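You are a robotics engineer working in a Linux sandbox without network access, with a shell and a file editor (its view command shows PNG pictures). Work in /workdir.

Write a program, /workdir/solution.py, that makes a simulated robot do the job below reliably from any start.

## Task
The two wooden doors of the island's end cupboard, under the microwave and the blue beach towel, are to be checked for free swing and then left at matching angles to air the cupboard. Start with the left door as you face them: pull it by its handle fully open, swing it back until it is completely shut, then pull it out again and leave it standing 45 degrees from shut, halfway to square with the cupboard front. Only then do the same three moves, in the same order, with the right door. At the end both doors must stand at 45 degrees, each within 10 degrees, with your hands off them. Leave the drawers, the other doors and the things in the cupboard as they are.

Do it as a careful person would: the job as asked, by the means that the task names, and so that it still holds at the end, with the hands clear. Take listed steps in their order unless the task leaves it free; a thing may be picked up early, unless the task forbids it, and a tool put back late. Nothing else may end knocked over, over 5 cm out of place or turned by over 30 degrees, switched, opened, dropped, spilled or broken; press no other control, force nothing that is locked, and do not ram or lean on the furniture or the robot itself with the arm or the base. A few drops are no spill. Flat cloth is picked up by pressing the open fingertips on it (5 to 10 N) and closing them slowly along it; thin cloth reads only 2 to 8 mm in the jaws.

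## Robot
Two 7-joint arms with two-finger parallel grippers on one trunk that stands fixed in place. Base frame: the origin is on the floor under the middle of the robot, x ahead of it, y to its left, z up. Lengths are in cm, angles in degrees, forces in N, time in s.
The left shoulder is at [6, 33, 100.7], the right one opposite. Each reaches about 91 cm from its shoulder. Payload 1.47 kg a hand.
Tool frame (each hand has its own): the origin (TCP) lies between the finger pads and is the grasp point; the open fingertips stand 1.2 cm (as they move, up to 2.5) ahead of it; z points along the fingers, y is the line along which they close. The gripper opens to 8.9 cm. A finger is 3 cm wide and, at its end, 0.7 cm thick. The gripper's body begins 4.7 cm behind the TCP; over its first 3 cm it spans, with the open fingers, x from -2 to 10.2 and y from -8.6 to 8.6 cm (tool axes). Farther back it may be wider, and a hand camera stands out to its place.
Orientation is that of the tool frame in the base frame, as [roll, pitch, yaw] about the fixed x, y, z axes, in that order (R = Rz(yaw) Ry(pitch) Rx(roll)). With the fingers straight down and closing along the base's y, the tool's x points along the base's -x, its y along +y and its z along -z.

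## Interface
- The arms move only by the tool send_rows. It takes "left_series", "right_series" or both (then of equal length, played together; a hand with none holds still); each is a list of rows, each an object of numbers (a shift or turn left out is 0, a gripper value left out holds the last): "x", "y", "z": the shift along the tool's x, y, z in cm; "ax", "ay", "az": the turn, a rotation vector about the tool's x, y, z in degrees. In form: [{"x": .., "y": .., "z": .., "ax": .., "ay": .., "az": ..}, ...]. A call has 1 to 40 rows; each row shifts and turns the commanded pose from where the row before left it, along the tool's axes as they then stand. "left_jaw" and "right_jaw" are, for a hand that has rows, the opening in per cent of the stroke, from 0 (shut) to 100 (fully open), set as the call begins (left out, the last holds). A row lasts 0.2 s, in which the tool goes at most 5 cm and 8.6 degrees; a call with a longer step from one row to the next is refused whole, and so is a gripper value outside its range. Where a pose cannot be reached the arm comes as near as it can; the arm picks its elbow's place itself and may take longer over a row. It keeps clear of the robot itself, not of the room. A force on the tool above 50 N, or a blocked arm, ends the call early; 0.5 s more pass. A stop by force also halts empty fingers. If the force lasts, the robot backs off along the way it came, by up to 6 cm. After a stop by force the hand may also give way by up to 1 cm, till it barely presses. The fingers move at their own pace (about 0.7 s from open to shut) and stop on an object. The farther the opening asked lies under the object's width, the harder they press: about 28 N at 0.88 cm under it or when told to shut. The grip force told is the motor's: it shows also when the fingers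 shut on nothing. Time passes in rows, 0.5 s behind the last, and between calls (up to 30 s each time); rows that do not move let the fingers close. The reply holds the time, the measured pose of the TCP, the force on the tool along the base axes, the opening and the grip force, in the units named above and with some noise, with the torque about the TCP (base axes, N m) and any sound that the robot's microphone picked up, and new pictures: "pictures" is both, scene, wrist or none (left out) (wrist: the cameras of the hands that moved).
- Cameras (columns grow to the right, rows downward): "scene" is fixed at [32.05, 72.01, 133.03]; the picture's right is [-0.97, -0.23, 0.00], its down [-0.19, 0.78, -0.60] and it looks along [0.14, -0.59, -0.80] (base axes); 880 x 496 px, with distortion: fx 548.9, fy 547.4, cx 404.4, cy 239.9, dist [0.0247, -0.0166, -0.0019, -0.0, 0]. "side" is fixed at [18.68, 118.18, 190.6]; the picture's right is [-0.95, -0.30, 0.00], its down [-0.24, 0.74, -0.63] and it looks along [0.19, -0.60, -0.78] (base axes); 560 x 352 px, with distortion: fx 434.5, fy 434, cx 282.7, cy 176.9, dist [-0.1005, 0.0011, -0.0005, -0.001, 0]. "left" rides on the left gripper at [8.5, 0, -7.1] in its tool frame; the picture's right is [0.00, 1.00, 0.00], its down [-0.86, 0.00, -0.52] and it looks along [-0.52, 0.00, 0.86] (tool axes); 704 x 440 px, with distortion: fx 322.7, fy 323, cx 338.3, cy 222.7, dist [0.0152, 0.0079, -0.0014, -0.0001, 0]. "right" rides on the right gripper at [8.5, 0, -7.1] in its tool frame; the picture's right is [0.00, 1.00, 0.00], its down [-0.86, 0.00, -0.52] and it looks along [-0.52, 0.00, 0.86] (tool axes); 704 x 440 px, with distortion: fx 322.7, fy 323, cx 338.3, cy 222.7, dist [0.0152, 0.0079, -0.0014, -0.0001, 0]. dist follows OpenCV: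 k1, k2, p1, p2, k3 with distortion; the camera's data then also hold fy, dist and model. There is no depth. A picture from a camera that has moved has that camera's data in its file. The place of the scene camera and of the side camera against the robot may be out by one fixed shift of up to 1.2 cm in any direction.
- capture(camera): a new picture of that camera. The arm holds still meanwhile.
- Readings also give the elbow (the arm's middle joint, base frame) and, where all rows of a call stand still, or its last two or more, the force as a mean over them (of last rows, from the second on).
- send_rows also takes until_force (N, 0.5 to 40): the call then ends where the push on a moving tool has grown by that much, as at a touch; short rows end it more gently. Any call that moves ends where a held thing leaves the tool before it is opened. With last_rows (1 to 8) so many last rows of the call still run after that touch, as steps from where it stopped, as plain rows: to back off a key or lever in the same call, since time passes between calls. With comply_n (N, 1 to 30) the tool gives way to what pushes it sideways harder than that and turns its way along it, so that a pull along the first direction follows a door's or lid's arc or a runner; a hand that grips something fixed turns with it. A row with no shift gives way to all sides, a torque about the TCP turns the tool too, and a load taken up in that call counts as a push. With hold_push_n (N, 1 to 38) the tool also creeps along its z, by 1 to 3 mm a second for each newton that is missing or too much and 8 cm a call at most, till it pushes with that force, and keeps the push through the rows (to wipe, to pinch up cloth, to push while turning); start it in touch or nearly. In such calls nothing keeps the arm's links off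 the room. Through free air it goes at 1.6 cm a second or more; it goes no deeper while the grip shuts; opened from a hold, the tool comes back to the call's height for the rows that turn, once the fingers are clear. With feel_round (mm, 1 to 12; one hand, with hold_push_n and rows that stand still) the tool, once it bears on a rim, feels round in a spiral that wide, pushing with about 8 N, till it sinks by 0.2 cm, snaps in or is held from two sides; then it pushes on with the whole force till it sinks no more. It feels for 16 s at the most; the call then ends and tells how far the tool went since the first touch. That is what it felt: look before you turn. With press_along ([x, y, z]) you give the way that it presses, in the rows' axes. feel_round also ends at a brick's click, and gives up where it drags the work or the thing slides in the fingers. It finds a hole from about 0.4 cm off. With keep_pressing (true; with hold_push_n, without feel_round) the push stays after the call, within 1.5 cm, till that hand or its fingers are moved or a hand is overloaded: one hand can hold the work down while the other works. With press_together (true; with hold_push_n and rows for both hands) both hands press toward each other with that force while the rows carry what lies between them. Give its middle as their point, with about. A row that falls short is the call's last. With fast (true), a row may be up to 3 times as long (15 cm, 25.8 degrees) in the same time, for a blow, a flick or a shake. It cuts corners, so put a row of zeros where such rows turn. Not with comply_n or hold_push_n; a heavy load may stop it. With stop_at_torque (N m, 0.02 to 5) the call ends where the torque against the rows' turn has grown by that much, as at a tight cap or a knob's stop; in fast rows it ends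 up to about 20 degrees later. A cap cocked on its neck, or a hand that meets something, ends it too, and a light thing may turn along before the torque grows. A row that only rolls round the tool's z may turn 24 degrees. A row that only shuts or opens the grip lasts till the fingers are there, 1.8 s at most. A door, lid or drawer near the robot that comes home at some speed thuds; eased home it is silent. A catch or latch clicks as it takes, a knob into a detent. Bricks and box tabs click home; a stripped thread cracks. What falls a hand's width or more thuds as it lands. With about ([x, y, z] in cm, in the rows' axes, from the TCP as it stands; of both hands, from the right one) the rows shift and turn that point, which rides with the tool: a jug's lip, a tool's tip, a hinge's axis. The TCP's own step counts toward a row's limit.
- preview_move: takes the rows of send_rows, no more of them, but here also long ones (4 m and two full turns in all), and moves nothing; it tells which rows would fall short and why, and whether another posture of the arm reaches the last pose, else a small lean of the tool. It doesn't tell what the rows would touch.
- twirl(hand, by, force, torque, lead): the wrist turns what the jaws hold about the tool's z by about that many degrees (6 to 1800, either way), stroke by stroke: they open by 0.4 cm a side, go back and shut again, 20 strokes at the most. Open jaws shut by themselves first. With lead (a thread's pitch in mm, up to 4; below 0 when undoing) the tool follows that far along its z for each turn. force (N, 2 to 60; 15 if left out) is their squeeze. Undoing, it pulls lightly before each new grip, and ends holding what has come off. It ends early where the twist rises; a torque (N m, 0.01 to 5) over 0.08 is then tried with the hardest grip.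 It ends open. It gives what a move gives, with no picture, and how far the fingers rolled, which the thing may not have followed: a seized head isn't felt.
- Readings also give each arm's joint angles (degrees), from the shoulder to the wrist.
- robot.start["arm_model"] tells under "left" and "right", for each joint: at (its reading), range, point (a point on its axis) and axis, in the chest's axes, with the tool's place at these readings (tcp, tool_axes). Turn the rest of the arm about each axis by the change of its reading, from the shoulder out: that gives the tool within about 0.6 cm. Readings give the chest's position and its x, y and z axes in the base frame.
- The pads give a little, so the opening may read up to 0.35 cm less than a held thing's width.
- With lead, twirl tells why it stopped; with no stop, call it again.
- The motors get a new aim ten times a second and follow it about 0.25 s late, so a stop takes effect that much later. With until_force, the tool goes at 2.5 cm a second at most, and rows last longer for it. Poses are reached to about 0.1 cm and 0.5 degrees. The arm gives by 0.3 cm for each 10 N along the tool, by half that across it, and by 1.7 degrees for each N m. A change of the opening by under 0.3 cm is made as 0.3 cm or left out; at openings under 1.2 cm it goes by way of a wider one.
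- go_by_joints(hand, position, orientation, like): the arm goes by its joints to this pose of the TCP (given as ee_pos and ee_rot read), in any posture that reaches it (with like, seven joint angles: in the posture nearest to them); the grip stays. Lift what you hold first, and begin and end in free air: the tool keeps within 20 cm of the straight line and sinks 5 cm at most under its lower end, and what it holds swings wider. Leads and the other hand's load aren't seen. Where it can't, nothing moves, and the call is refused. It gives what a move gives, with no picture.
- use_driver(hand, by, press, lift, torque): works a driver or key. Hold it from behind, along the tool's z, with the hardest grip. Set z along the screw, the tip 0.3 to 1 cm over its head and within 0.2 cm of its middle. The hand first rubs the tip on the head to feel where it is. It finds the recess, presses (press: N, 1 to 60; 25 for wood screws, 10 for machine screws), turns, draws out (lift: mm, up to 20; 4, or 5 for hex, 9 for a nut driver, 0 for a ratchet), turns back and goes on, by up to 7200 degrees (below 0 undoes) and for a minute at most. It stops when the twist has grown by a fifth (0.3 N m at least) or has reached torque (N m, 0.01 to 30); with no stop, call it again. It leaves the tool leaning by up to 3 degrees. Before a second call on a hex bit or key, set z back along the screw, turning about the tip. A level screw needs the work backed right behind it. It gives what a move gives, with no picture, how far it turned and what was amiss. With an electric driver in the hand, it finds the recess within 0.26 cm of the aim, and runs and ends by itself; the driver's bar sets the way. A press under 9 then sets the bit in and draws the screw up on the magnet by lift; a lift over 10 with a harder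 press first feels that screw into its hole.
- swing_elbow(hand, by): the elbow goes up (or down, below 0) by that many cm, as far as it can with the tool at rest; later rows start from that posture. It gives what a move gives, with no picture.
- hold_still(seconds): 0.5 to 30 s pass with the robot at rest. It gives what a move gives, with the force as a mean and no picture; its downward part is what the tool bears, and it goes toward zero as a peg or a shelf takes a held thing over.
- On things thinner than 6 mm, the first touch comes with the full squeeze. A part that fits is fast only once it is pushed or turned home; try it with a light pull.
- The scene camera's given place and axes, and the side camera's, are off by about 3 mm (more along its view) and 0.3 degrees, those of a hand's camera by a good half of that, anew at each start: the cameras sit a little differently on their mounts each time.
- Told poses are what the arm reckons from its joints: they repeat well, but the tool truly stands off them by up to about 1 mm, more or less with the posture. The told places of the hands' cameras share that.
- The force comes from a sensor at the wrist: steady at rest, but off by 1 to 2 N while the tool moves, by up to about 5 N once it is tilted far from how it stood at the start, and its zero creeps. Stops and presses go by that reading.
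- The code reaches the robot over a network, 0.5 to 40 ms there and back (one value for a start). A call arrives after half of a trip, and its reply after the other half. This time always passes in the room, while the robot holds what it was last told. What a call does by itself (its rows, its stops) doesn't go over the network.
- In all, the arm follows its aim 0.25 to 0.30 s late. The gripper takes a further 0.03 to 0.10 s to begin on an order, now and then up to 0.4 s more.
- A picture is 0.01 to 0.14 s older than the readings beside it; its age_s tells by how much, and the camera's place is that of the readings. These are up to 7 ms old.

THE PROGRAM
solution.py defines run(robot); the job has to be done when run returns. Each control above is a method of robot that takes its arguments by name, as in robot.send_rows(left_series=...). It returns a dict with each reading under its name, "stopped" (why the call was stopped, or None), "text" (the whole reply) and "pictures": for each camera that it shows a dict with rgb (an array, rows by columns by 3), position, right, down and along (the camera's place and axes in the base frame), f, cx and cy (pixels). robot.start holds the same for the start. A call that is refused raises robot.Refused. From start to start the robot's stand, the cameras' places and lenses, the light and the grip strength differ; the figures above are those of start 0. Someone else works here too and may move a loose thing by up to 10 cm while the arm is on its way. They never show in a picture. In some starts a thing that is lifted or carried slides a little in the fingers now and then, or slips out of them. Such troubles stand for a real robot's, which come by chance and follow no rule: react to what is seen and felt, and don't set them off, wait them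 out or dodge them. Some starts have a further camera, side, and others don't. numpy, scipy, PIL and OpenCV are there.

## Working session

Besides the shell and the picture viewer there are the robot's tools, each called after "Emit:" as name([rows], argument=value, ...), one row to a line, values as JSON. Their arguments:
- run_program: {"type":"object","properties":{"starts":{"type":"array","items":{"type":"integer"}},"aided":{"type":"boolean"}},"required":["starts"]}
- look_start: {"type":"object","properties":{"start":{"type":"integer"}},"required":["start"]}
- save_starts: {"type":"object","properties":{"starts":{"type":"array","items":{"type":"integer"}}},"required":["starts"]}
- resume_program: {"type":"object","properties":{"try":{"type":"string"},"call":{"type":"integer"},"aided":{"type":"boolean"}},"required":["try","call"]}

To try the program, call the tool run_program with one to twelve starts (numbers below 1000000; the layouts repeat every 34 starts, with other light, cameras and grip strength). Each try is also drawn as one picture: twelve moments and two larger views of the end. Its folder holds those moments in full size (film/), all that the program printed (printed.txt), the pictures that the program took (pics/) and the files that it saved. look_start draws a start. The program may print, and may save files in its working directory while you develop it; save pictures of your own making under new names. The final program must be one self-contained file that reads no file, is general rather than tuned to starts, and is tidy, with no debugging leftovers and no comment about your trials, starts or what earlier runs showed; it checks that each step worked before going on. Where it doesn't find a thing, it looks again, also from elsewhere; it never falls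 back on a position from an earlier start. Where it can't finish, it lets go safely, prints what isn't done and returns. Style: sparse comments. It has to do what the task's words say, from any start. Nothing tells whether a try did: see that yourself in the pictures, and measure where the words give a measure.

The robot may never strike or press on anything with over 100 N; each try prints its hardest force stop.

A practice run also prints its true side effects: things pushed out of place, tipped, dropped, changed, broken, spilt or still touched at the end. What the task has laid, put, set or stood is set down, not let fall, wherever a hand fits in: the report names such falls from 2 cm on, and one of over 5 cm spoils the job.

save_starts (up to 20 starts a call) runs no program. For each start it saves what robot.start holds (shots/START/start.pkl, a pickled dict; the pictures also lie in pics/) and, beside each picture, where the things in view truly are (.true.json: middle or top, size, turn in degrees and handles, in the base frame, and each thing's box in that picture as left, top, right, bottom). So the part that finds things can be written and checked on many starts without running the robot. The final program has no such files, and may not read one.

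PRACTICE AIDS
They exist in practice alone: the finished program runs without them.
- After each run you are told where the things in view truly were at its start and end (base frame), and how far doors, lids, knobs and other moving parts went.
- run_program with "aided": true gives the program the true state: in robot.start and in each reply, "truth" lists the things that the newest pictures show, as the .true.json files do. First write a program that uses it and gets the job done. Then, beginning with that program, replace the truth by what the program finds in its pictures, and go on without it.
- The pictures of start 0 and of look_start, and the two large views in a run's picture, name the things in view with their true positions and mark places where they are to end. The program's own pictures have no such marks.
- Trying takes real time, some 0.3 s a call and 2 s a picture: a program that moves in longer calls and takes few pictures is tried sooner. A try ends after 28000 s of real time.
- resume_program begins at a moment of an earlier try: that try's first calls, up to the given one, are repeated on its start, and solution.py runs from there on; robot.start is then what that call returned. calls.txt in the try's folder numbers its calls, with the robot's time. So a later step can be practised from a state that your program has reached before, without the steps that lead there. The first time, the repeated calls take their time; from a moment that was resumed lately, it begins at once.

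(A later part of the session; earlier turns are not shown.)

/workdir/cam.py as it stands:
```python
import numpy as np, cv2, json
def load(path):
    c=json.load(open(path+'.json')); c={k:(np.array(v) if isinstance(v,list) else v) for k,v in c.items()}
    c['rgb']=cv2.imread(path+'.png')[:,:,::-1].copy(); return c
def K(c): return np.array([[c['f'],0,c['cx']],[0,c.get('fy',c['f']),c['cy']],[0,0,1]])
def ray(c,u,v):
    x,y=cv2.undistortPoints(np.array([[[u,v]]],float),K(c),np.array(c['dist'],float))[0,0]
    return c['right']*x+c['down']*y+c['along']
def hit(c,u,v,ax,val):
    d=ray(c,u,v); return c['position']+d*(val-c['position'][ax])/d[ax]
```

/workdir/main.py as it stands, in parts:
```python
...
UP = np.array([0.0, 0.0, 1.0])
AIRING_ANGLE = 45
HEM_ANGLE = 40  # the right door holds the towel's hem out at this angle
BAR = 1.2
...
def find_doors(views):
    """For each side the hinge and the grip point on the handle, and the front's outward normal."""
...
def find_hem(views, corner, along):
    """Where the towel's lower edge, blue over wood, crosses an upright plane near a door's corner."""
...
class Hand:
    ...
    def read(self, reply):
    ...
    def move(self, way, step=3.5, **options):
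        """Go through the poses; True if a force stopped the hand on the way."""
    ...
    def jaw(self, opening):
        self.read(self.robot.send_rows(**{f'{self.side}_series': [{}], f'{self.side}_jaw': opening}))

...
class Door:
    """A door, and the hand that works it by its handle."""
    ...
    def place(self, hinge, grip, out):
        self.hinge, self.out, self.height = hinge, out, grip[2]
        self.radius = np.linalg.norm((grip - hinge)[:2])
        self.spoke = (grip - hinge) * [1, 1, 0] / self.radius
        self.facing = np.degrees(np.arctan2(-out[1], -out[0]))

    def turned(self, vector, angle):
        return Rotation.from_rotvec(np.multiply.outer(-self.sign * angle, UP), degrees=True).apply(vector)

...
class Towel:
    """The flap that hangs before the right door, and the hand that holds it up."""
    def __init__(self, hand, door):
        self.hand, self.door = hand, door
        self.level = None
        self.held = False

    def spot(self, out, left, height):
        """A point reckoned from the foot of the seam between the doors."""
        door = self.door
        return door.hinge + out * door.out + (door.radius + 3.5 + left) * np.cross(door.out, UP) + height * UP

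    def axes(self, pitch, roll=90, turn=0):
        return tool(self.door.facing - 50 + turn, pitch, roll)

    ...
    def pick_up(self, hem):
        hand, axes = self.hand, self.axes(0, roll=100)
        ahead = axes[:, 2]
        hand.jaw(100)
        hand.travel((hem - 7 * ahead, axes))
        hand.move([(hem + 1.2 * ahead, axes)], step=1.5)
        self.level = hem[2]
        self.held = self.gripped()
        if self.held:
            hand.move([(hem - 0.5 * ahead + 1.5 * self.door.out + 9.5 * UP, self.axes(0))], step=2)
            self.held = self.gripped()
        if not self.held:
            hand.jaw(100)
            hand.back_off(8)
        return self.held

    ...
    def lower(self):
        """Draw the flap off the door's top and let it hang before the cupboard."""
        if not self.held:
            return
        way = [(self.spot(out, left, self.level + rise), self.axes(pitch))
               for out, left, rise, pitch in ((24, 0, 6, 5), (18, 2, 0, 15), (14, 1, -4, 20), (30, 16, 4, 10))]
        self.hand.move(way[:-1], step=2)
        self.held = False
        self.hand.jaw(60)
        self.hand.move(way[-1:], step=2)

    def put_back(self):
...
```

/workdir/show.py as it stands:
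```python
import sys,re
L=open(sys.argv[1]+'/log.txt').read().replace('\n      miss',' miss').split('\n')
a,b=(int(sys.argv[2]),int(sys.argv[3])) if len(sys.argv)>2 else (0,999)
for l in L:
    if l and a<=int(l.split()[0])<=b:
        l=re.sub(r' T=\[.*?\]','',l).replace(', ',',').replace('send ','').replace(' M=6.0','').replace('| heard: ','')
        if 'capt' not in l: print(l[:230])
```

View /tmp/g.png

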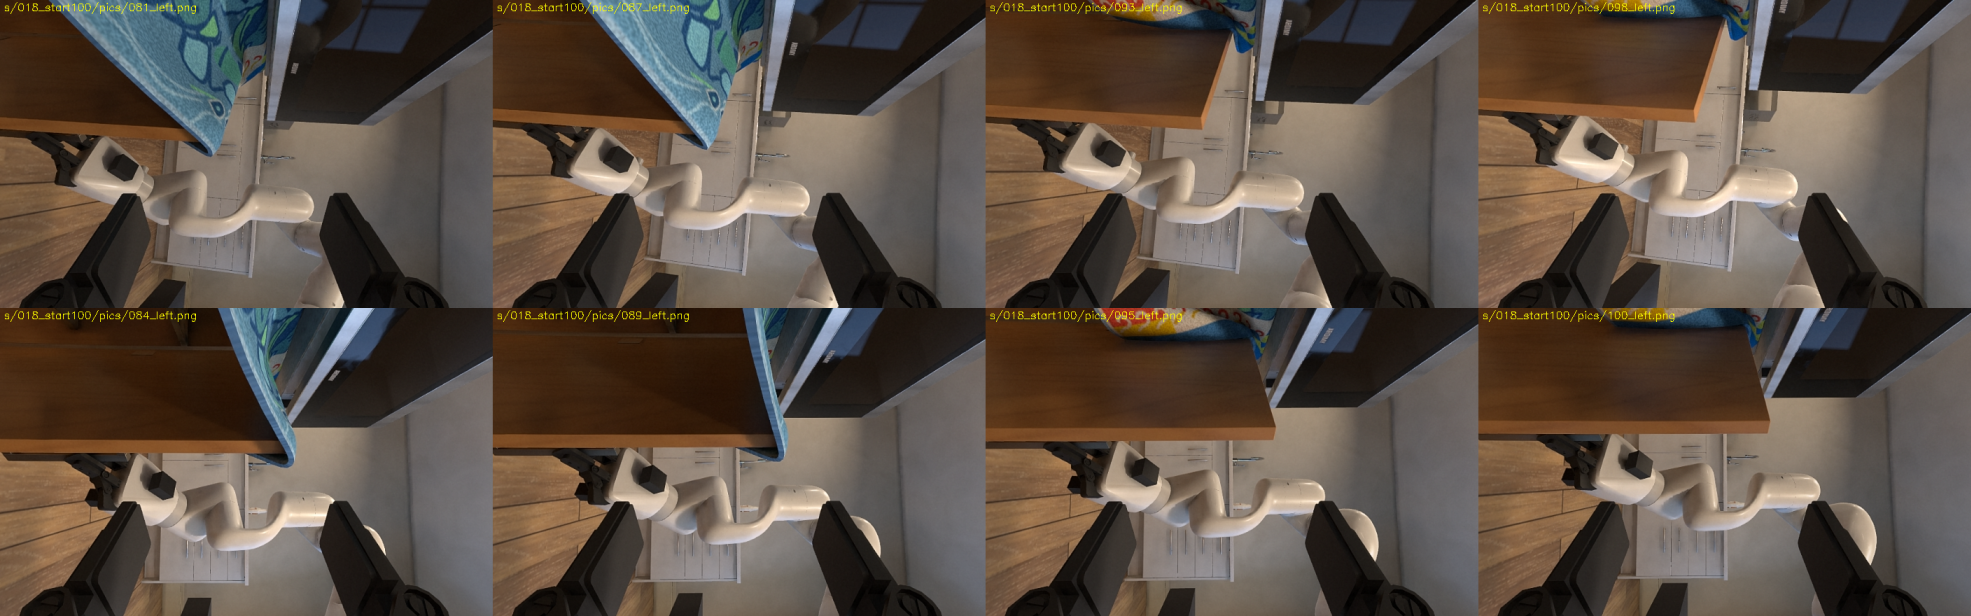

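```bash
cd /workdir && python - <<'EOF'
s=open('main.py').read()
def sub(a,b):
    global s
    assert s.count(a)==1,(s.count(a),a)
    s=s.replace(a,b)
sub("HEM_ANGLE = 40","HEM_ANGLE = 44")
sub("        self.level = None\n","        self.hold = None\n")
sub("        self.level = hem[2]\n","        self.hold = hem - 0.5 * ahead + 1.5 * self.door.out + 9.5 * UP\n")
sub("hand.move([(hem - 0.5 * ahead + 1.5 * self.door.out + 9.5 * UP, self.axes(0))], step=2)","hand.move([(self.hold, self.axes(0, turn=-8))], step=2)")
sub('''        way = [(self.spot(out, left, self.level + rise), self.axes(pitch))
               for out, left, rise, pitch in ((24, 0, 6, 5), (18, 2, 0, 15), (14, 1, -4, 20), (30, 16, 4, 10))]
        self.hand.move(way[:-1], step=2)
        self.held = False
        self.hand.jaw(60)
        self.hand.move(way[-1:], step=2)
''','''        out = self.door.out
        self.hand.move([(self.hold - inward * out + left * np.cross(out, UP) - down * UP, self.axes(pitch))
                        for inward, left, down, pitch in ((4, 2, 3.5, 5), (10, 4, 10, 15), (15, 3, 15, 20))], step=2)
        self.held = False
        self.hand.jaw(60)
        self.hand.move([(self.spot(30, 16, 86), self.axes(10))], step=2)
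''')
open('main.py','w').write(s)
EOF
cat main.py devwrap.py > solution.py
cat > drag.sh <<'EOF'
for d in runs/$1*; do echo $d $(python show.py $d 70 100 | awk '$2=="r"' | grep -B3 -A2 -m1 "n=3[0-9] \[12\]" | sed 's/.*F=\(\[[^]]*\]\).*/\1/' | tr '\n' ' '); done
EOF
```

```text
(no output)
```

Emit:
run_program(starts=[100,102,107,115], aided=true)

```text
start 100: the program ran to its end; ended at 179 s after 110 calls; force stops 0; side effects: none; picture: runs/019_start100/film.png
truly, at the start (base frame, cm): end cupboard left door middle [80.9, 23.3, 38.9], turned to 0.0 degrees (shut 0.0, open 100.0); end cupboard right door middle [80.9, -18.9, 48.7], turned to 0.0 degrees (shut 0.0, open 100.0); microwave door middle [67.0, -18.0, 107.5], turned to 6.0 degrees (shut 0.0, open 100.0)
truly, at the end (base frame, cm): end cupboard left door middle [65.8, 28.9, 38.9], turned to 45.1 degrees (shut 0.0, open 100.0); end cupboard right door middle [65.8, -24.6, 48.7], turned to 45.9 degrees (shut 0.0, open 100.0)
truly, parts that move: end cupboard left door turns from 0 (shut) to 100 (open) degrees: 0 at the start, 0 to 100 on the way, 45.1 at the end; end cupboard right door turns from 0 (shut) to 100 (open) degrees: 0 at the start, 0 to 99.7 on the way, 45.9 at the end; microwave door turns from 0 (shut) to 100 (open) degrees: 6 at the start, 6 to 6 on the way, 6 at the end; end left drawer slides from 0 (shut) to 420 (open) mm: 0 at the start, 0 to 0 on the way, 0 at the end
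bar [50.6  19.45] score 0.261 far 0.094 med 0.030
hem [53.1 -5.3 84.8]
hem None
bar [ 50.54 -15.36] score 0.236 far 0.120 med 0.034
bar [50.6  19.45] score 0.265 far 0.101 med 0.032
Done: the left door stands at 45 degrees, the right one at 45.

start 102: the program ran to its end; ended at 182 s after 110 calls; force stops 0; side effects: none; picture: runs/019_start102/film.png
truly, at the start (base frame, cm): end cupboard left door middle [80.9, 28.3, 38.9], turned to 0.0 degrees (shut 0.0, open 100.0); end cupboard right door middle [80.9, -13.9, 48.7], turned to 0.0 degrees (shut 0.0, open 100.0); microwave door middle [67.0, -13.0, 107.5], turned to 6.0 degrees (shut 0.0, open 100.0)
truly, at the end (base frame, cm): end cupboard left door middle [65.6, 34.1, 38.9], turned to 45.9 degrees (shut 0.0, open 100.0); end cupboard right door middle [65.8, -19.6, 48.7], turned to 45.9 degrees (shut 0.0, open 100.0); door release button middle [68.8, -45.2, 97.5], slid to -0.0 (shut 0.0, open 0.6)
truly, parts that move: end cupboard left door turns from 0 (shut) to 100 (open) degrees: 0 at the start, 0 to 100 on the way, 45.9 at the end; end cupboard right door turns from 0 (shut) to 100 (open) degrees: 0 at the start, 0 to 100 on the way, 45.9 at the end; microwave door turns from 0 (shut) to 100 (open) degrees: 6 at the start, 6 to 6 on the way, 6 at the end; door release button slides from 0 (shut) to 6 (open) mm: -0 at the start, -0 to -0 on the way, -0 at the end; end left drawer slides from 0 (shut) to 420 (open) mm: 0 at the start, 0 to 0 on the way, 0 at the end
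bar [50.3  24.88] score 0.253 far 0.107 med 0.030
hem [53.   0.  84.8]
hem None
bar [50.56 -9.89] score 0.239 far 0.131 med 0.035
bar [50.25 24.93] score 0.274 far 0.131 med 0.033
Done: the left door stands at 46 degrees, the right one at 45.

start 107: the program ran to its end; ended at 180 s after 110 calls; force stops 0; side effects: none; picture: runs/019_start107/film.png
truly, at the start (base frame, cm): end cupboard left door middle [75.9, 18.3, 38.9], turned to 0.0 degrees (shut 0.0, open 100.0); end cupboard right door middle [75.9, -23.9, 48.7], turned to 0.0 degrees (shut 0.0, open 100.0); microwave door middle [62.0, -23.0, 107.5], turned to 6.0 degrees (shut 0.0, open 100.0); beach towel middle [89.3, 0.2, 87.8], its own corners [[70.9, 58.7, 87.1], [70.9, -34.0, 55.2], [104.8, -50.6, 83.6], [136.6, 34.6, 91.8]], 70% lying open
truly, at the end (base frame, cm): end cupboard left door middle [60.7, 24.0, 38.9], turned to 45.6 degrees (shut 0.0, open 100.0); end cupboard right door middle [60.7, -29.6, 48.7], turned to 46.1 degrees (shut 0.0, open 100.0)
truly, parts that move: end cupboard left door turns from 0 (shut) to 100 (open) degrees: 0 at the start, 0 to 100 on the way, 45.6 at the end; end cupboard right door turns from 0 (shut) to 100 (open) degrees: 0 at the start, 0 to 100 on the way, 46.1 at the end; microwave door turns from 0 (shut) to 100 (open) degrees: 6 at the start, 6 to 6 on the way, 6 at the end; centre cupboard right door turns from 0 (shut) to 100 (open) degrees: 0 at the start, 0 to 0 on the way, 0 at the end; end left drawer slides from 0 (shut) to 420 (open) mm: 0 at the start, 0 to 0 on the way, 0 at the end
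bar [45.29 15.05] score 0.239 far 0.102 med 0.029
hem [ 48.2 -10.   84.6]
hem None
bar [ 45.58 -19.8 ] score 0.287 far 0.120 med 0.036
bar [45.34 14.83] score 0.243 far 0.104 med 0.030
Done: the left door stands at 45 degrees, the right one at 45.

start 115: the program ran to its end; ended at 180 s after 110 calls; force stops 0; side effects: none; picture: runs/019_start115/film.png
truly, at the start (base frame, cm): end cupboard left door middle [75.9, 23.3, 38.9], turned to 0.0 degrees (shut 0.0, open 100.0); end cupboard right door middle [75.9, -18.9, 48.7], turned to 0.0 degrees (shut 0.0, open 100.0); microwave door middle [62.0, -18.0, 107.5], turned to 6.0 degrees (shut 0.0, open 100.0); end left drawer middle [93.8, 23.4, 75.2], slid to 0.0 (shut 0.0, open 42.0); door release button middle [63.8, -50.2, 97.5], slid to -0.0 (shut 0.0, open 0.6); turntable drive middle [87.4, -18.8, 96.8], turned to 0.0 degrees (shut 0.0, open 360.0); glass turntable plate middle [87.4, -18.8, 98.0], turned -90.0 degrees; stop key middle [63.8, -47.9, 101.8], slid to -0.0 (shut 0.0, open 0.1); ten seconds key middle [63.8, -47.9, 103.3], slid to -0.0 (shut 0.0, open 0.1); number seven key middle [63.8, -48.0, 104.4], slid to -0.0 (shut 0.0, open 0.1)
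truly, at the end (base frame, cm): end cupboard left door middle [60.6, 29.1, 38.9], turned to 45.9 degrees (shut 0.0, open 100.0); end cupboard right door middle [60.8, -24.6, 48.7], turned to 45.9 degrees (shut 0.0, open 100.0); door release button middle [63.8, -50.2, 97.5], slid to -0.0 (shut 0.0, open 0.6); stop key middle [63.8, -47.9, 101.8], slid to -0.0 (shut 0.0, open 0.1)
truly, parts that move: end cupboard left door turns from 0 (shut) to 100 (open) degrees: 0 at the start, 0 to 100 on the way, 45.9 at the end; end cupboard right door turns from 0 (shut) to 100 (open) degrees: 0 at the start, 0 to 100 on the way, 45.9 at the end; microwave door turns from 0 (shut) to 100 (open) degrees: 6 at the start, 6 to 6 on the way, 6 at the end; end left drawer slides from 0 (shut) to 420 (open) mm: 0 at the start, 0 to 0 on the way, 0 at the end; door release button slides from 0 (shut) to 6 (open) mm: -0 at the start, -0 to -0 on the way, -0 at the end; turntable drive turns from 0 (shut) to 360 (open) degrees: 0 at the start, 0 to 0 on the way, 0 at the end; stop key slides from 0 (shut) to 1 (open) mm: -0 at the start, -0 to -0 on the way, -0 at the end; ten seconds key slides from 0 (shut) to 1 (open) mm: -0 at the start, -0 to -0 on the way, -0 at the end
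bar [45.53 19.73] score 0.249 far 0.108 med 0.029
hem [48.2 -5.1 84.9]
hem None
bar [ 45.61 -15.53] score 0.209 far 0.122 med 0.032
bar [45.53 19.73] score 0.255 far 0.110 med 0.032
Done: the left door stands at 46 degrees, the right one at 46.
```

```bash
cd /workdir; bash drag.sh 019; python show.py runs/019_start107 57 98 | cut -c1-175
```

```text
runs/019_start100 [-4.3,5.2,-0.3] [-3.1,7.0,-2.3] [-0.6,9.1,-3.2] [0.8,0.4,-0.4] [1.8,3.6,-3.6] [-0.2,2.3,-2.7]
runs/019_start102 [-8.9,3.6,0.0] [-7.6,4.8,-1.4] [-4.8,7.9,-1.9] [-4.9,-2.6,4.5] [-1.7,-3.7,-0.2] [-1.6,-6.4,-0.6]
runs/019_start107 [-4.5,4.8,1.8] [-4.2,7.2,-1.2] [-1.9,9.7,-1.7] [5.8,1.7,-2.6] [1.4,3.3,0.3] [-0.8,2.0,-0.4]
runs/019_start115 [-4.0,5.2,-0.4] [-3.8,7.0,-0.4] [-1.8,10.3,-3.3] [5.5,4.2,0.8] [0.9,5.1,0.3] [-1.0,4.1,0.5]
57 r n=6  t=100 p=[68.8,-7.0,60.2] F=[1.7,-0.6,-2.9] gap=1.6/4.03 q=[-5,75,27,88,159,37,-19] L=45.6 R=3.8 tw=[89.2,0.0,87.8][70.7,-33.8,55.3] miss [0.16,-0.01,-0.04] turn [0.0
58 r n=5  t=102 p=[60.2,-9.5,60.2] F=[1.9,-2.9,-4.3] gap=1.54/4.03 q=[-12,68,26,108,148,45,-19] L=45.6 R=17.4 tw=[88.0,0.2,88.4][66.3,-30.3,56.9] miss [0.09,-0.17,0.03] turn [
59 r n=5  t=103 p=[52.4,-13.8,60.2] F=[3.6,-4.8,0.2] gap=1.47/4.03 q=[-20,63,24,122,133,50,-18] L=45.6 R=30.8 miss [0.24,-0.2,0.09] turn [-0.2,-0.1,-0.8]
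60 r n=5  t=105 p=[45.9,-19.8,60.2] F=[5.6,-4.3,0.4] gap=1.41/4.03 q=[-27,59,17,130,114,54,-15] L=45.6 R=44.3 miss [0.36,-0.13,0.11] turn [-0.4,-0.0,-0.8]
61 l n=1 [100] t=106 p=[44.0,21.3,85.0] F=[0.3,-0.8,0.9] gap=8.9/1.41 q=[-32,14,16,161,112,79,-86] L=45.6 R=44.4
62 l n=7  t=108 p=[39.8,1.8,92.1] F=[0.2,-0.7,1.0] gap=8.9/1.41 q=[-6,-10,41,162,156,61,-73] L=45.6 R=44.4 miss [0.06,-0.03,0.14] turn [-0.1,0.5,0.4]
64 l n=4  t=109 p=[39.9,1.8,81.0] F=[0.2,-1.2,1.0] gap=8.9/1.41 q=[-9,36,29,155,142,85,-107] L=45.6 R=44.4 miss [0.11,-0.02,0.02] turn [-0.2,0.1,0.2]
66 l n=1 [100] t=110 p=[39.9,1.8,81.0] F=[0.3,-0.9,1.1] gap=8.9/1.41 q=[-9,36,29,155,142,85,-107] L=45.6 R=44.4
67 l n=3  t=111 p=[43.8,-4.7,84.7] F=[0.4,-0.8,0.8] gap=8.9/1.41 q=[-2,32,37,147,161,78,-115] L=45.6 R=44.4 tw=[86.9,0.0,89.4][51.3,-20.9,72.2] miss [0.0,-0.06,0.06] turn [0.0
68 l n=6  t=113 p=[49.0,-10.9,84.6] F=[0.3,-0.7,1.0] gap=8.9/1.41 q=[4,39,36,131,163,69,-116] L=45.6 R=44.4 tw=[86.9,0.0,89.4][51.3,-20.9,72.2] miss [0.01,0.02,0.0] turn [-0.1
69 l n=1 [0] t=115 p=[49.0,-10.9,84.6] F=[0.5,-0.9,0.9] gap=0.32/1.41 q=[4,39,36,131,163,69,-116] L=45.6 R=44.4 tw=[86.9,0.1,89.4][50.6,-20.2,74.1]
70 l n=5  t=116 p=[46.4,-9.6,94.1] F=[1.1,-1.0,0.5] gap=0.32/1.41 q=[-7,19,47,138,156,59,-91] L=45.6 R=44.4 tw=[86.3,0.2,90.3][48.5,-20.3,75.7] miss [-0.0,0.04,0.03] turn [-0.
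71 l n=1 [0] t=117 p=[46.4,-9.6,94.1] F=[1.0,-1.0,0.5] gap=0.32/1.41 q=[-7,19,47,138,156,59,-91] L=45.6 R=44.4 tw=[86.3,0.2,90.3][48.7,-20.2,75.7]
72 r n=5  t=118 p=[40.6,-28.0,60.2] F=[8.9,-4.5,0.2] gap=1.28/0.32 q=[-33,57,7,132,91,59,-9] L=45.6 R=58.9 tw=[86.1,0.0,90.4][40.6,-25.7,82.3] miss [0.43,-0.17,0.1] turn [-0.2
73 r n=5  t=120 p=[37.5,-37.0,60.2] F=[12.6,-2.8,-2.1] gap=1.22/0.32 q=[-36,58,-4,124,69,67,-3] L=45.6 R=73.3 tw=[86.3,0.2,90.3][47.5,-21.3,76.0] miss [0.5,0.1,0.13] turn [-0.
74 r n=5  t=122 p=[36.8,-46.3,60.3] F=[12.1,1.8,0.4] gap=1.25/0.32 q=[-40,63,-10,106,52,79,3] L=45.6 R=87.3 tw=[86.3,0.2,90.3][48.5,-20.3,75.6] miss [0.38,0.59,0.17] turn [0.1
75 r n=40 [8] t=129 p=[38.0,-54.6,60.2] F=[0.0,0.7,-1.3] gap=1.31/0.32 q=[-44,74,-12,80,41,93,9] STOP row 32c L=45.6 R=99.8 tw=[86.3,0.2,90.3][49.2,-19.7,75.5] miss [-0.95,3.8
76 r n=35 [11.88015841082449] t=130 p=[38.1,-54.7,60.3] F=[0.2,0.6,-0.2] gap=1.34/0.32 q=[-44,73,-12,82,42,92,9] STOP row 5 c L=45.6 R=100.0 tw=[86.3,0.2,90.3][49.1,-19.8,75.5
77 r n=5  t=132 p=[36.7,-46.1,60.2] F=[2.5,0.3,4.8] gap=1.28/0.32 q=[-41,63,-9,108,53,77,3] L=45.6 R=86.9 tw=[86.3,0.2,90.3][49.2,-19.7,75.5] miss [0.14,0.03,0.17] turn [-0.0,
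78 r n=5  t=133 p=[37.4,-37.4,60.2] F=[-1.4,0.2,6.7] gap=1.22/0.32 q=[-38,58,-2,123,67,67,-2] L=45.6 R=73.9 tw=[86.3,0.2,90.3][49.3,-19.9,75.7] miss [-0.03,0.02,0.08] turn [0.
79 r n=5  t=135 p=[40.1,-29.1,60.2] F=[-3.9,0.3,4.5] gap=1.25/0.32 q=[-35,57,7,131,88,58,-8] L=45.6 R=60.9 tw=[86.4,0.3,90.3][50.1,-20.0,75.9] miss [-0.17,0.06,0.03] turn [-0.
80 r n=5  t=136 p=[44.6,-21.4,60.2] F=[-4.6,2.4,4.7] gap=1.34/0.32 q=[-31,59,17,131,109,53,-14] L=45.6 R=47.7 tw=[86.4,0.3,90.3][54.2,-17.2,76.4] miss [-0.22,0.24,-0.05] turn 
81 r n=5  t=138 p=[50.6,-15.2,60.2] F=[-4.5,4.8,1.8] gap=1.44/0.32 q=[-24,63,24,124,128,50,-18] L=45.6 R=34.6 tw=[86.6,0.4,90.4][58.5,-14.0,80.2] miss [-0.31,0.29,-0.11] turn 
82 r n=5  t=140 p=[58.1,-10.3,60.2] F=[-4.2,7.2,-1.2] gap=1.54/0.32 q=[-16,67,27,111,144,45,-19] L=45.6 R=21.4 tw=[86.3,0.2,90.3][47.7,-21.0,76.0] miss [-0.31,0.44,-0.1] turn 
83 r n=5  t=141 p=[66.6,-7.3,60.2] F=[-1.9,9.7,-1.7] gap=1.57/0.32 q=[-7,73,27,93,157,39,-19] L=45.6 R=7.8 tw=[86.4,0.3,90.3][55.2,-15.8,76.7] miss [-0.11,0.55,-0.13] turn [0.
84 r n=34 [12] t=147 p=[71.6,-6.5,60.2] F=[5.8,1.7,-2.6] gap=1.6/0.32 q=[-2,78,26,80,163,34,-19] STOP row 26c click L=45.6 R=0.1 tw=[86.5,0.3,90.4][58.5,-13.4,79.0] miss [-1.6
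85 r n=7  t=149 p=[68.5,-6.9,60.2] F=[1.4,3.3,0.3] gap=1.57/0.32 q=[-5,74,27,88,159,37,-19] L=45.6 R=4.8 tw=[86.4,0.3,90.3][56.6,-15.1,77.7] miss [-0.16,0.34,-0.03] turn [0.1,
86 r n=5  t=150 p=[59.7,-9.6,60.2] F=[-0.8,2.0,-0.4] gap=1.54/0.32 q=[-13,68,27,108,146,45,-19] L=45.6 R=18.5 tw=[86.3,0.2,90.3][50.5,-18.8,75.5] miss [-0.04,0.04,-0.04] turn 
87 r n=5  t=152 p=[51.8,-14.2,60.3] F=[1.1,-1.7,-0.1] gap=1.44/0.32 q=[-21,63,23,123,132,51,-18] L=45.6 R=32.3 tw=[86.3,0.2,90.3][50.5,-18.8,75.5] miss [0.03,-0.21,-0.01] turn
88 r n=5  t=154 p=[45.3,-20.5,60.2] F=[4.6,-4.2,-1.0] gap=1.34/0.32 q=[-28,59,16,131,113,55,-15] L=45.6 R=46.0 tw=[86.3,0.2,90.3][46.7,-21.6,76.2] miss [0.24,-0.34,-0.02] turn
89 l n=12  t=157 p=[61.4,-6.8,79.1] F=[0.4,-1.8,0.9] gap=0.32/1.34 q=[3,47,32,104,153,32,-97] L=45.6 R=46.1 tw=[88.4,0.3,88.7][52.5,-20.0,74.9] miss [0.02,-0.08,0.01] turn [-0
90 l n=1 [60] t=158 p=[61.5,-6.8,79.0] F=[0.0,-1.1,0.8] gap=5.38/1.34 q=[3,47,31,104,153,32,-97] L=45.6 R=46.1 tw=[88.9,-0.1,88.0][68.3,-33.7,63.5]
91 l n=14  t=161 p=[45.0,13.1,86.1] F=[0.5,-1.2,0.8] gap=5.38/1.34 q=[-27,7,33,160,133,68,-83] L=45.6 R=46.1 miss [0.12,0.05,0.08] turn [0.1,-0.2,-0.1]
92 l n=5  t=163 p=[38.6,1.0,92.0] F=[0.4,-1.0,1.0] gap=5.38/1.34 q=[-12,-13,51,164,159,62,-72] L=45.6 R=46.1 miss [-0.07,-0.0,-0.02] turn [0.3,-0.2,0.2]
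94 l n=4  t=164 p=[38.7,1.1,81.0] F=[0.4,-1.1,1.1] gap=5.38/1.34 q=[-13,38,33,156,142,84,-111] L=45.6 R=46.1 miss [0.02,0.06,-0.03] turn [0.1,-0.2,0.1]
96 r n=1 [45] t=166 p=[45.3,-20.6,60.3] F=[0.3,0.0,0.3] gap=4.0/5.38 q=[-28,59,16,131,113,55,-15] L=45.6 R=46.1
97 r n=6  t=168 p=[40.2,-27.9,64.6] F=[0.2,0.0,0.3] gap=4.0/5.38 q=[-36,47,9,141,98,59,-10] L=45.6 R=46.1 miss [-0.03,0.05,0.11] turn [-0.1,0.3,0.2]
98 r n=1  t=169 p=[39.5,-29.1,65.1] F=[0.4,0.0,0.2] gap=4.0/5.38 q=[-37,46,8,142,96,60,-9] L=45.6 R=46.1 miss [0.01,0.04,0.01] turn [-0.1,0.2,0.1]
```

```bash
cd /workdir && cat > marg.py <<'EOF'
import glob,sys,numpy as np, main
from main import *
from cam import load
np.set_printoptions(precision=1,suppress=True,linewidth=170)
ag=main.agreement; last=[]
def spy(r,n):
    s=ag(r,n); last.append(s.max()); return s
main.agreement=spy
for d in sorted(sum((glob.glob('runs/%s_*'%a) for a in sys.argv[1:]),[])):
    fs=[f[:-4] for f in sorted(glob.glob(d+'/pics/*_left.png')+glob.glob(d+'/pics/*_right.png')) if '/000_' not in f]
    st=int(d.split('start')[1])%34
    sh=np.array((0,0) if st in(0,3,6,9,12,15) else (-5,-5) if st in (1,4,7,10,13,16,18) else (-5,-10) if st in (5,8,14,21) else (0,-5))
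    last.clear(); f=find_doors([load(x) for x in fs[:5]]); seams=(last[1],last[3])
    hems=[]
    for pair,a in ((fs[8:10],44 if '019' in d or '02' in d[:8] else 40),(fs[10:12],46)):
        if not all('left' in x for x in pair): continue
        D=Door(type('H',(),{'side':'right'})); D.place(*f['right']); T=Towel(None,D)
        out=D.turned(D.out,a); c=D.hinge+D.turned(T.spot(-5,0,0)-D.hinge,a)
        find_hem([load(x) for x in pair],c,np.cross(out,UP)); hems.append(last[-1])
    print(d[5:],'Lh',f['left'][0][:2]-sh-[80.1,49.3],'Rh',f['right'][0][:2]-sh-[80.1,-34.6],'grip',f['right'][1]-[*sh,0]-[77,3.55,0],'seam %.2f %.2f'%seams,'hem',' '.join('%.2f'%h for h in hems))
EOF
python marg.py 015 016 019; python show.py runs/019_start102 80 87 | cut -c1-200; for d in runs/01[569]_*; do python show.py $d 34 42 | grep -A2 "\[12\]" | grep -c "38\]\|\[15\]"; done | tr '\n' ' '
```

```text
015_start34 Lh [0.1 0.1] Rh [-0.6  0. ] grip [-0.2  0.2 59.8] seam 0.38 0.74 hem 0.83 0.28
015_start35 Lh [ 0.4 -0.1] Rh [-0.5 -0.3] grip [ 0.  -0.1 60. ] seam 0.37 0.56 hem 0.83 0.26
015_start36 Lh [ 0.2 -0.3] Rh [-0.5 -0.7] grip [-0.1 -0.4 60.2] seam 0.39 0.81 hem 0.84 0.25
015_start39 Lh [0.3 0.2] Rh [-0. -0.] grip [ 0.2  0.2 60.2] seam 0.38 0.49 hem 0.81 0.26
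016_start100 Lh [-0.  -0.2] Rh [-0.5 -0.5] grip [-0.1 -0.2 60.1] seam 0.53 0.74 hem 0.84
016_start101 Lh [-0.4 -0.1] Rh [-0.4 -0.8] grip [-0.2 -0.3 59.8] seam 0.29 0.56 hem 0.85 0.21
016_start102 Lh [0. 0.] Rh [-0.7 -0.4] grip [-0.2 -0.1 60. ] seam 0.49 0.92 hem 0.84 0.24
016_start103 Lh [0.  0.1] Rh [-0.1 -0.2] grip [ 0.   0.1 60.1] seam 0.42 0.79 hem 0.84 0.21
016_start104 Lh [-0.2  0.1] Rh [-0.1 -0.3] grip [-0. -0. 60.] seam 0.40 0.68 hem 0.83 0.22
016_start106 Lh [0. 0.] Rh [ 0.  -0.5] grip [ 0.1 -0.1 60.2] seam 0.38 0.85 hem 0.81 0.25
016_start107 Lh [-0.2  0. ] Rh [-0.5 -0.3] grip [-0.3 -0.  60. ] seam 0.39 0.73 hem 0.84 0.27
016_start110 Lh [ 0.1 -0.2] Rh [-0.7 -0.8] grip [-0.3 -0.4 60.1] seam 0.40 0.50 hem 0.86 0.22
016_start115 Lh [-0.1 -0.1] Rh [-0.  -0.4] grip [ 0.1 -0.2 59.9] seam 0.45 0.81 hem 0.83 0.27
016_start116 Lh [-0.2  0. ] Rh [-0.3 -0.6] grip [-0.2 -0.2 60.1] seam 0.39 0.72 hem 0.83 0.23
016_start122 Lh [0.7 0. ] Rh [-0.4 -0.7] grip [ 0.2 -0.2 60.1] seam 0.30 0.83 hem 0.84 0.23
016_start129 Lh [-0.   0.1] Rh [-0.2 -0.3] grip [-0.   0.  60.2] seam 0.42 0.66 hem 0.84 0.21
019_start100 Lh [-0.2 -0.2] Rh [-0.4 -0.5] grip [-0.2 -0.2 59.9] seam 0.50 0.82 hem 0.77 0.24
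019_start102 Lh [-0.1 -0. ] Rh [-0.6 -0.4] grip [-0.2 -0.1 59.7] seam 0.52 0.88 hem 0.79 0.22
019_start107 Lh [0.  0.1] Rh [-0.7 -0.5] grip [-0.3 -0.1 60. ] seam 0.47 0.66 hem 0.69 0.26
019_start115 Lh [ 0.2 -0.1] Rh [-0.4 -0.5] grip [ 0.1 -0.2 60. ] seam 0.42 0.82 hem 0.72 0.22
80 r n=5  t=139 p=[49.6,-11.4,60.1] F=[-10.2,2.0,3.8] gap=1.36/0.32 q=[-17,63,22,122,124,50,-15] L=45.9 R=47.5 tw=[91.5,10.3,90.3][59.2,-6.2,77.6] miss [-0.0,0.1,-0.29] turn [-0.2,-0.1,-1.1]
81 r n=5  t=141 p=[55.7,-5.1,60.1] F=[-8.9,3.6,0.0] gap=1.45/0.32 q=[-9,67,26,110,142,45,-18] L=45.9 R=34.4 tw=[91.6,10.4,90.4][64.0,-3.4,82.2] miss [-0.02,0.1,-0.29] turn [-0.2,-0.1,-1.1]
82 r n=5  t=142 p=[63.2,-0.3,60.1] F=[-7.6,4.8,-1.4] gap=1.52/0.32 q=[0,73,27,92,156,38,-19] L=45.9 R=21.1 tw=[91.4,10.2,90.3][52.4,-10.6,77.0] miss [0.03,0.14,-0.28] turn [-0.2,-0.2,-1.0]
83 r n=5  t=144 p=[71.8,2.6,60.1] F=[-4.8,7.9,-1.9] gap=1.56/0.32 q=[10,83,24,65,167,27,-19] L=45.9 R=7.6 tw=[91.4,10.3,90.3][59.9,-5.6,78.1] miss [0.15,0.13,-0.2] turn [-0.2,-0.2,-0.7]
84 r n=34 [12] t=151 p=[76.8,3.4,60.1] F=[-4.9,-2.6,4.5] gap=1.61/0.32 q=[21,99,17,27,176,10,-15] STOP row 30c | right hand out of reach,approached as far as the arm can: row 29 (row 29: joint 5 at it
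85 r n=7  t=152 p=[73.6,3.0,60.1] F=[-1.7,-3.7,-0.2] gap=1.56/0.32 q=[15,86,20,57,168,24,-15] L=45.9 R=4.8 tw=[91.4,10.3,90.3][61.4,-5.2,79.3] miss [0.0,-0.09,-0.14] turn [-0.1,-0.2,-0.5]
86 r n=5  t=154 p=[64.7,0.3,60.1] F=[-1.6,-6.4,-0.6] gap=1.52/0.32 q=[6,73,22,89,157,38,-14] L=45.9 R=18.7 tw=[91.4,10.2,90.3][54.3,-9.2,76.6] miss [0.0,-0.3,-0.05] turn [-0.1,-0.2,-0.3]
87 r n=5  t=156 p=[56.9,-4.2,60.2] F=[-0.2,-6.9,3.1] gap=1.45/0.32 q=[-2,66,22,109,145,47,-13] L=45.9 R=32.3 tw=[91.4,10.3,90.3][54.1,-9.3,76.6] miss [0.21,-0.29,0.03] turn [-0.1,-0.2,-0.7]
2 2 1 2 1 1 1 1 1 1 1 1 1 1 2 1 1 1 1 1 
```

```bash
cd /workdir && for d in runs/015_start34 runs/016_start102 runs/019_start102 runs/014_start3; do grep -h "\[12\]" $d/log.txt | sed 's/ T=\[[^]]*\]//; s/ tw=.*//' | cut -c1-520 | tail -1; done; echo; for d in runs/01[569]_*; do echo -n "$(grep -c click $d/log.txt)/$(grep -c thud $d/log.txt) "; done; echo; cat runs/019_start102/calls.txt | sed -n 84,85p
```

```text
86 send r n=34 [12] t=152 p=[76.7,3.5,60.3] F=[-16.5,-5.6,2.9] gap=1.6/0.32 q=[26,101,5,22,178,7,-4] STOP row 32c | right hand out of reach, approached as far as the arm can: row 32 (row 32: joint 5 at its end (1 is at the shoulder); sh | heard: click L=45.3 R=0.1 M=6.0
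85 send r n=34 [12] t=147 p=[76.7,3.4,60.2] F=[-21.6,-10.5,13.8] gap=1.56/0.32 q=[18,100,25,28,178,10,-25] STOP row 30c | right hand out of reach, approached as far as the arm can: row 30 (row 30: joint 5 at its end (1 is at the shoulder); sh | heard: click
84 send r n=34 [12] t=151 p=[76.8,3.4,60.1] F=[-4.9,-2.6,4.5] gap=1.61/0.32 q=[21,99,17,27,176,10,-15] STOP row 30c | right hand out of reach, approached as far as the arm can: row 29 (row 29: joint 5 at its end (1 is at the shoulder); sh | heard: click L=45.9 R=-0.0 M=6.0
75 send r n=34 [12] t=148 p=[76.5,3.2,60.5] F=[6.7,2.6,-0.5] gap=1.6/0.45 q=[16,95,25,38,169,15,-18] STOP row 26c | heard: click L=46.0 R=0.1 M=6.0

2/0 2/0 2/0 2/0 2/0 2/0 2/0 2/0 2/0 2/0 2/0 2/0 2/0 2/0 2/0 2/0 2/0 2/0 2/0 2/0 
84 150.6 s send_rows
85 152.5 s send_rows
```

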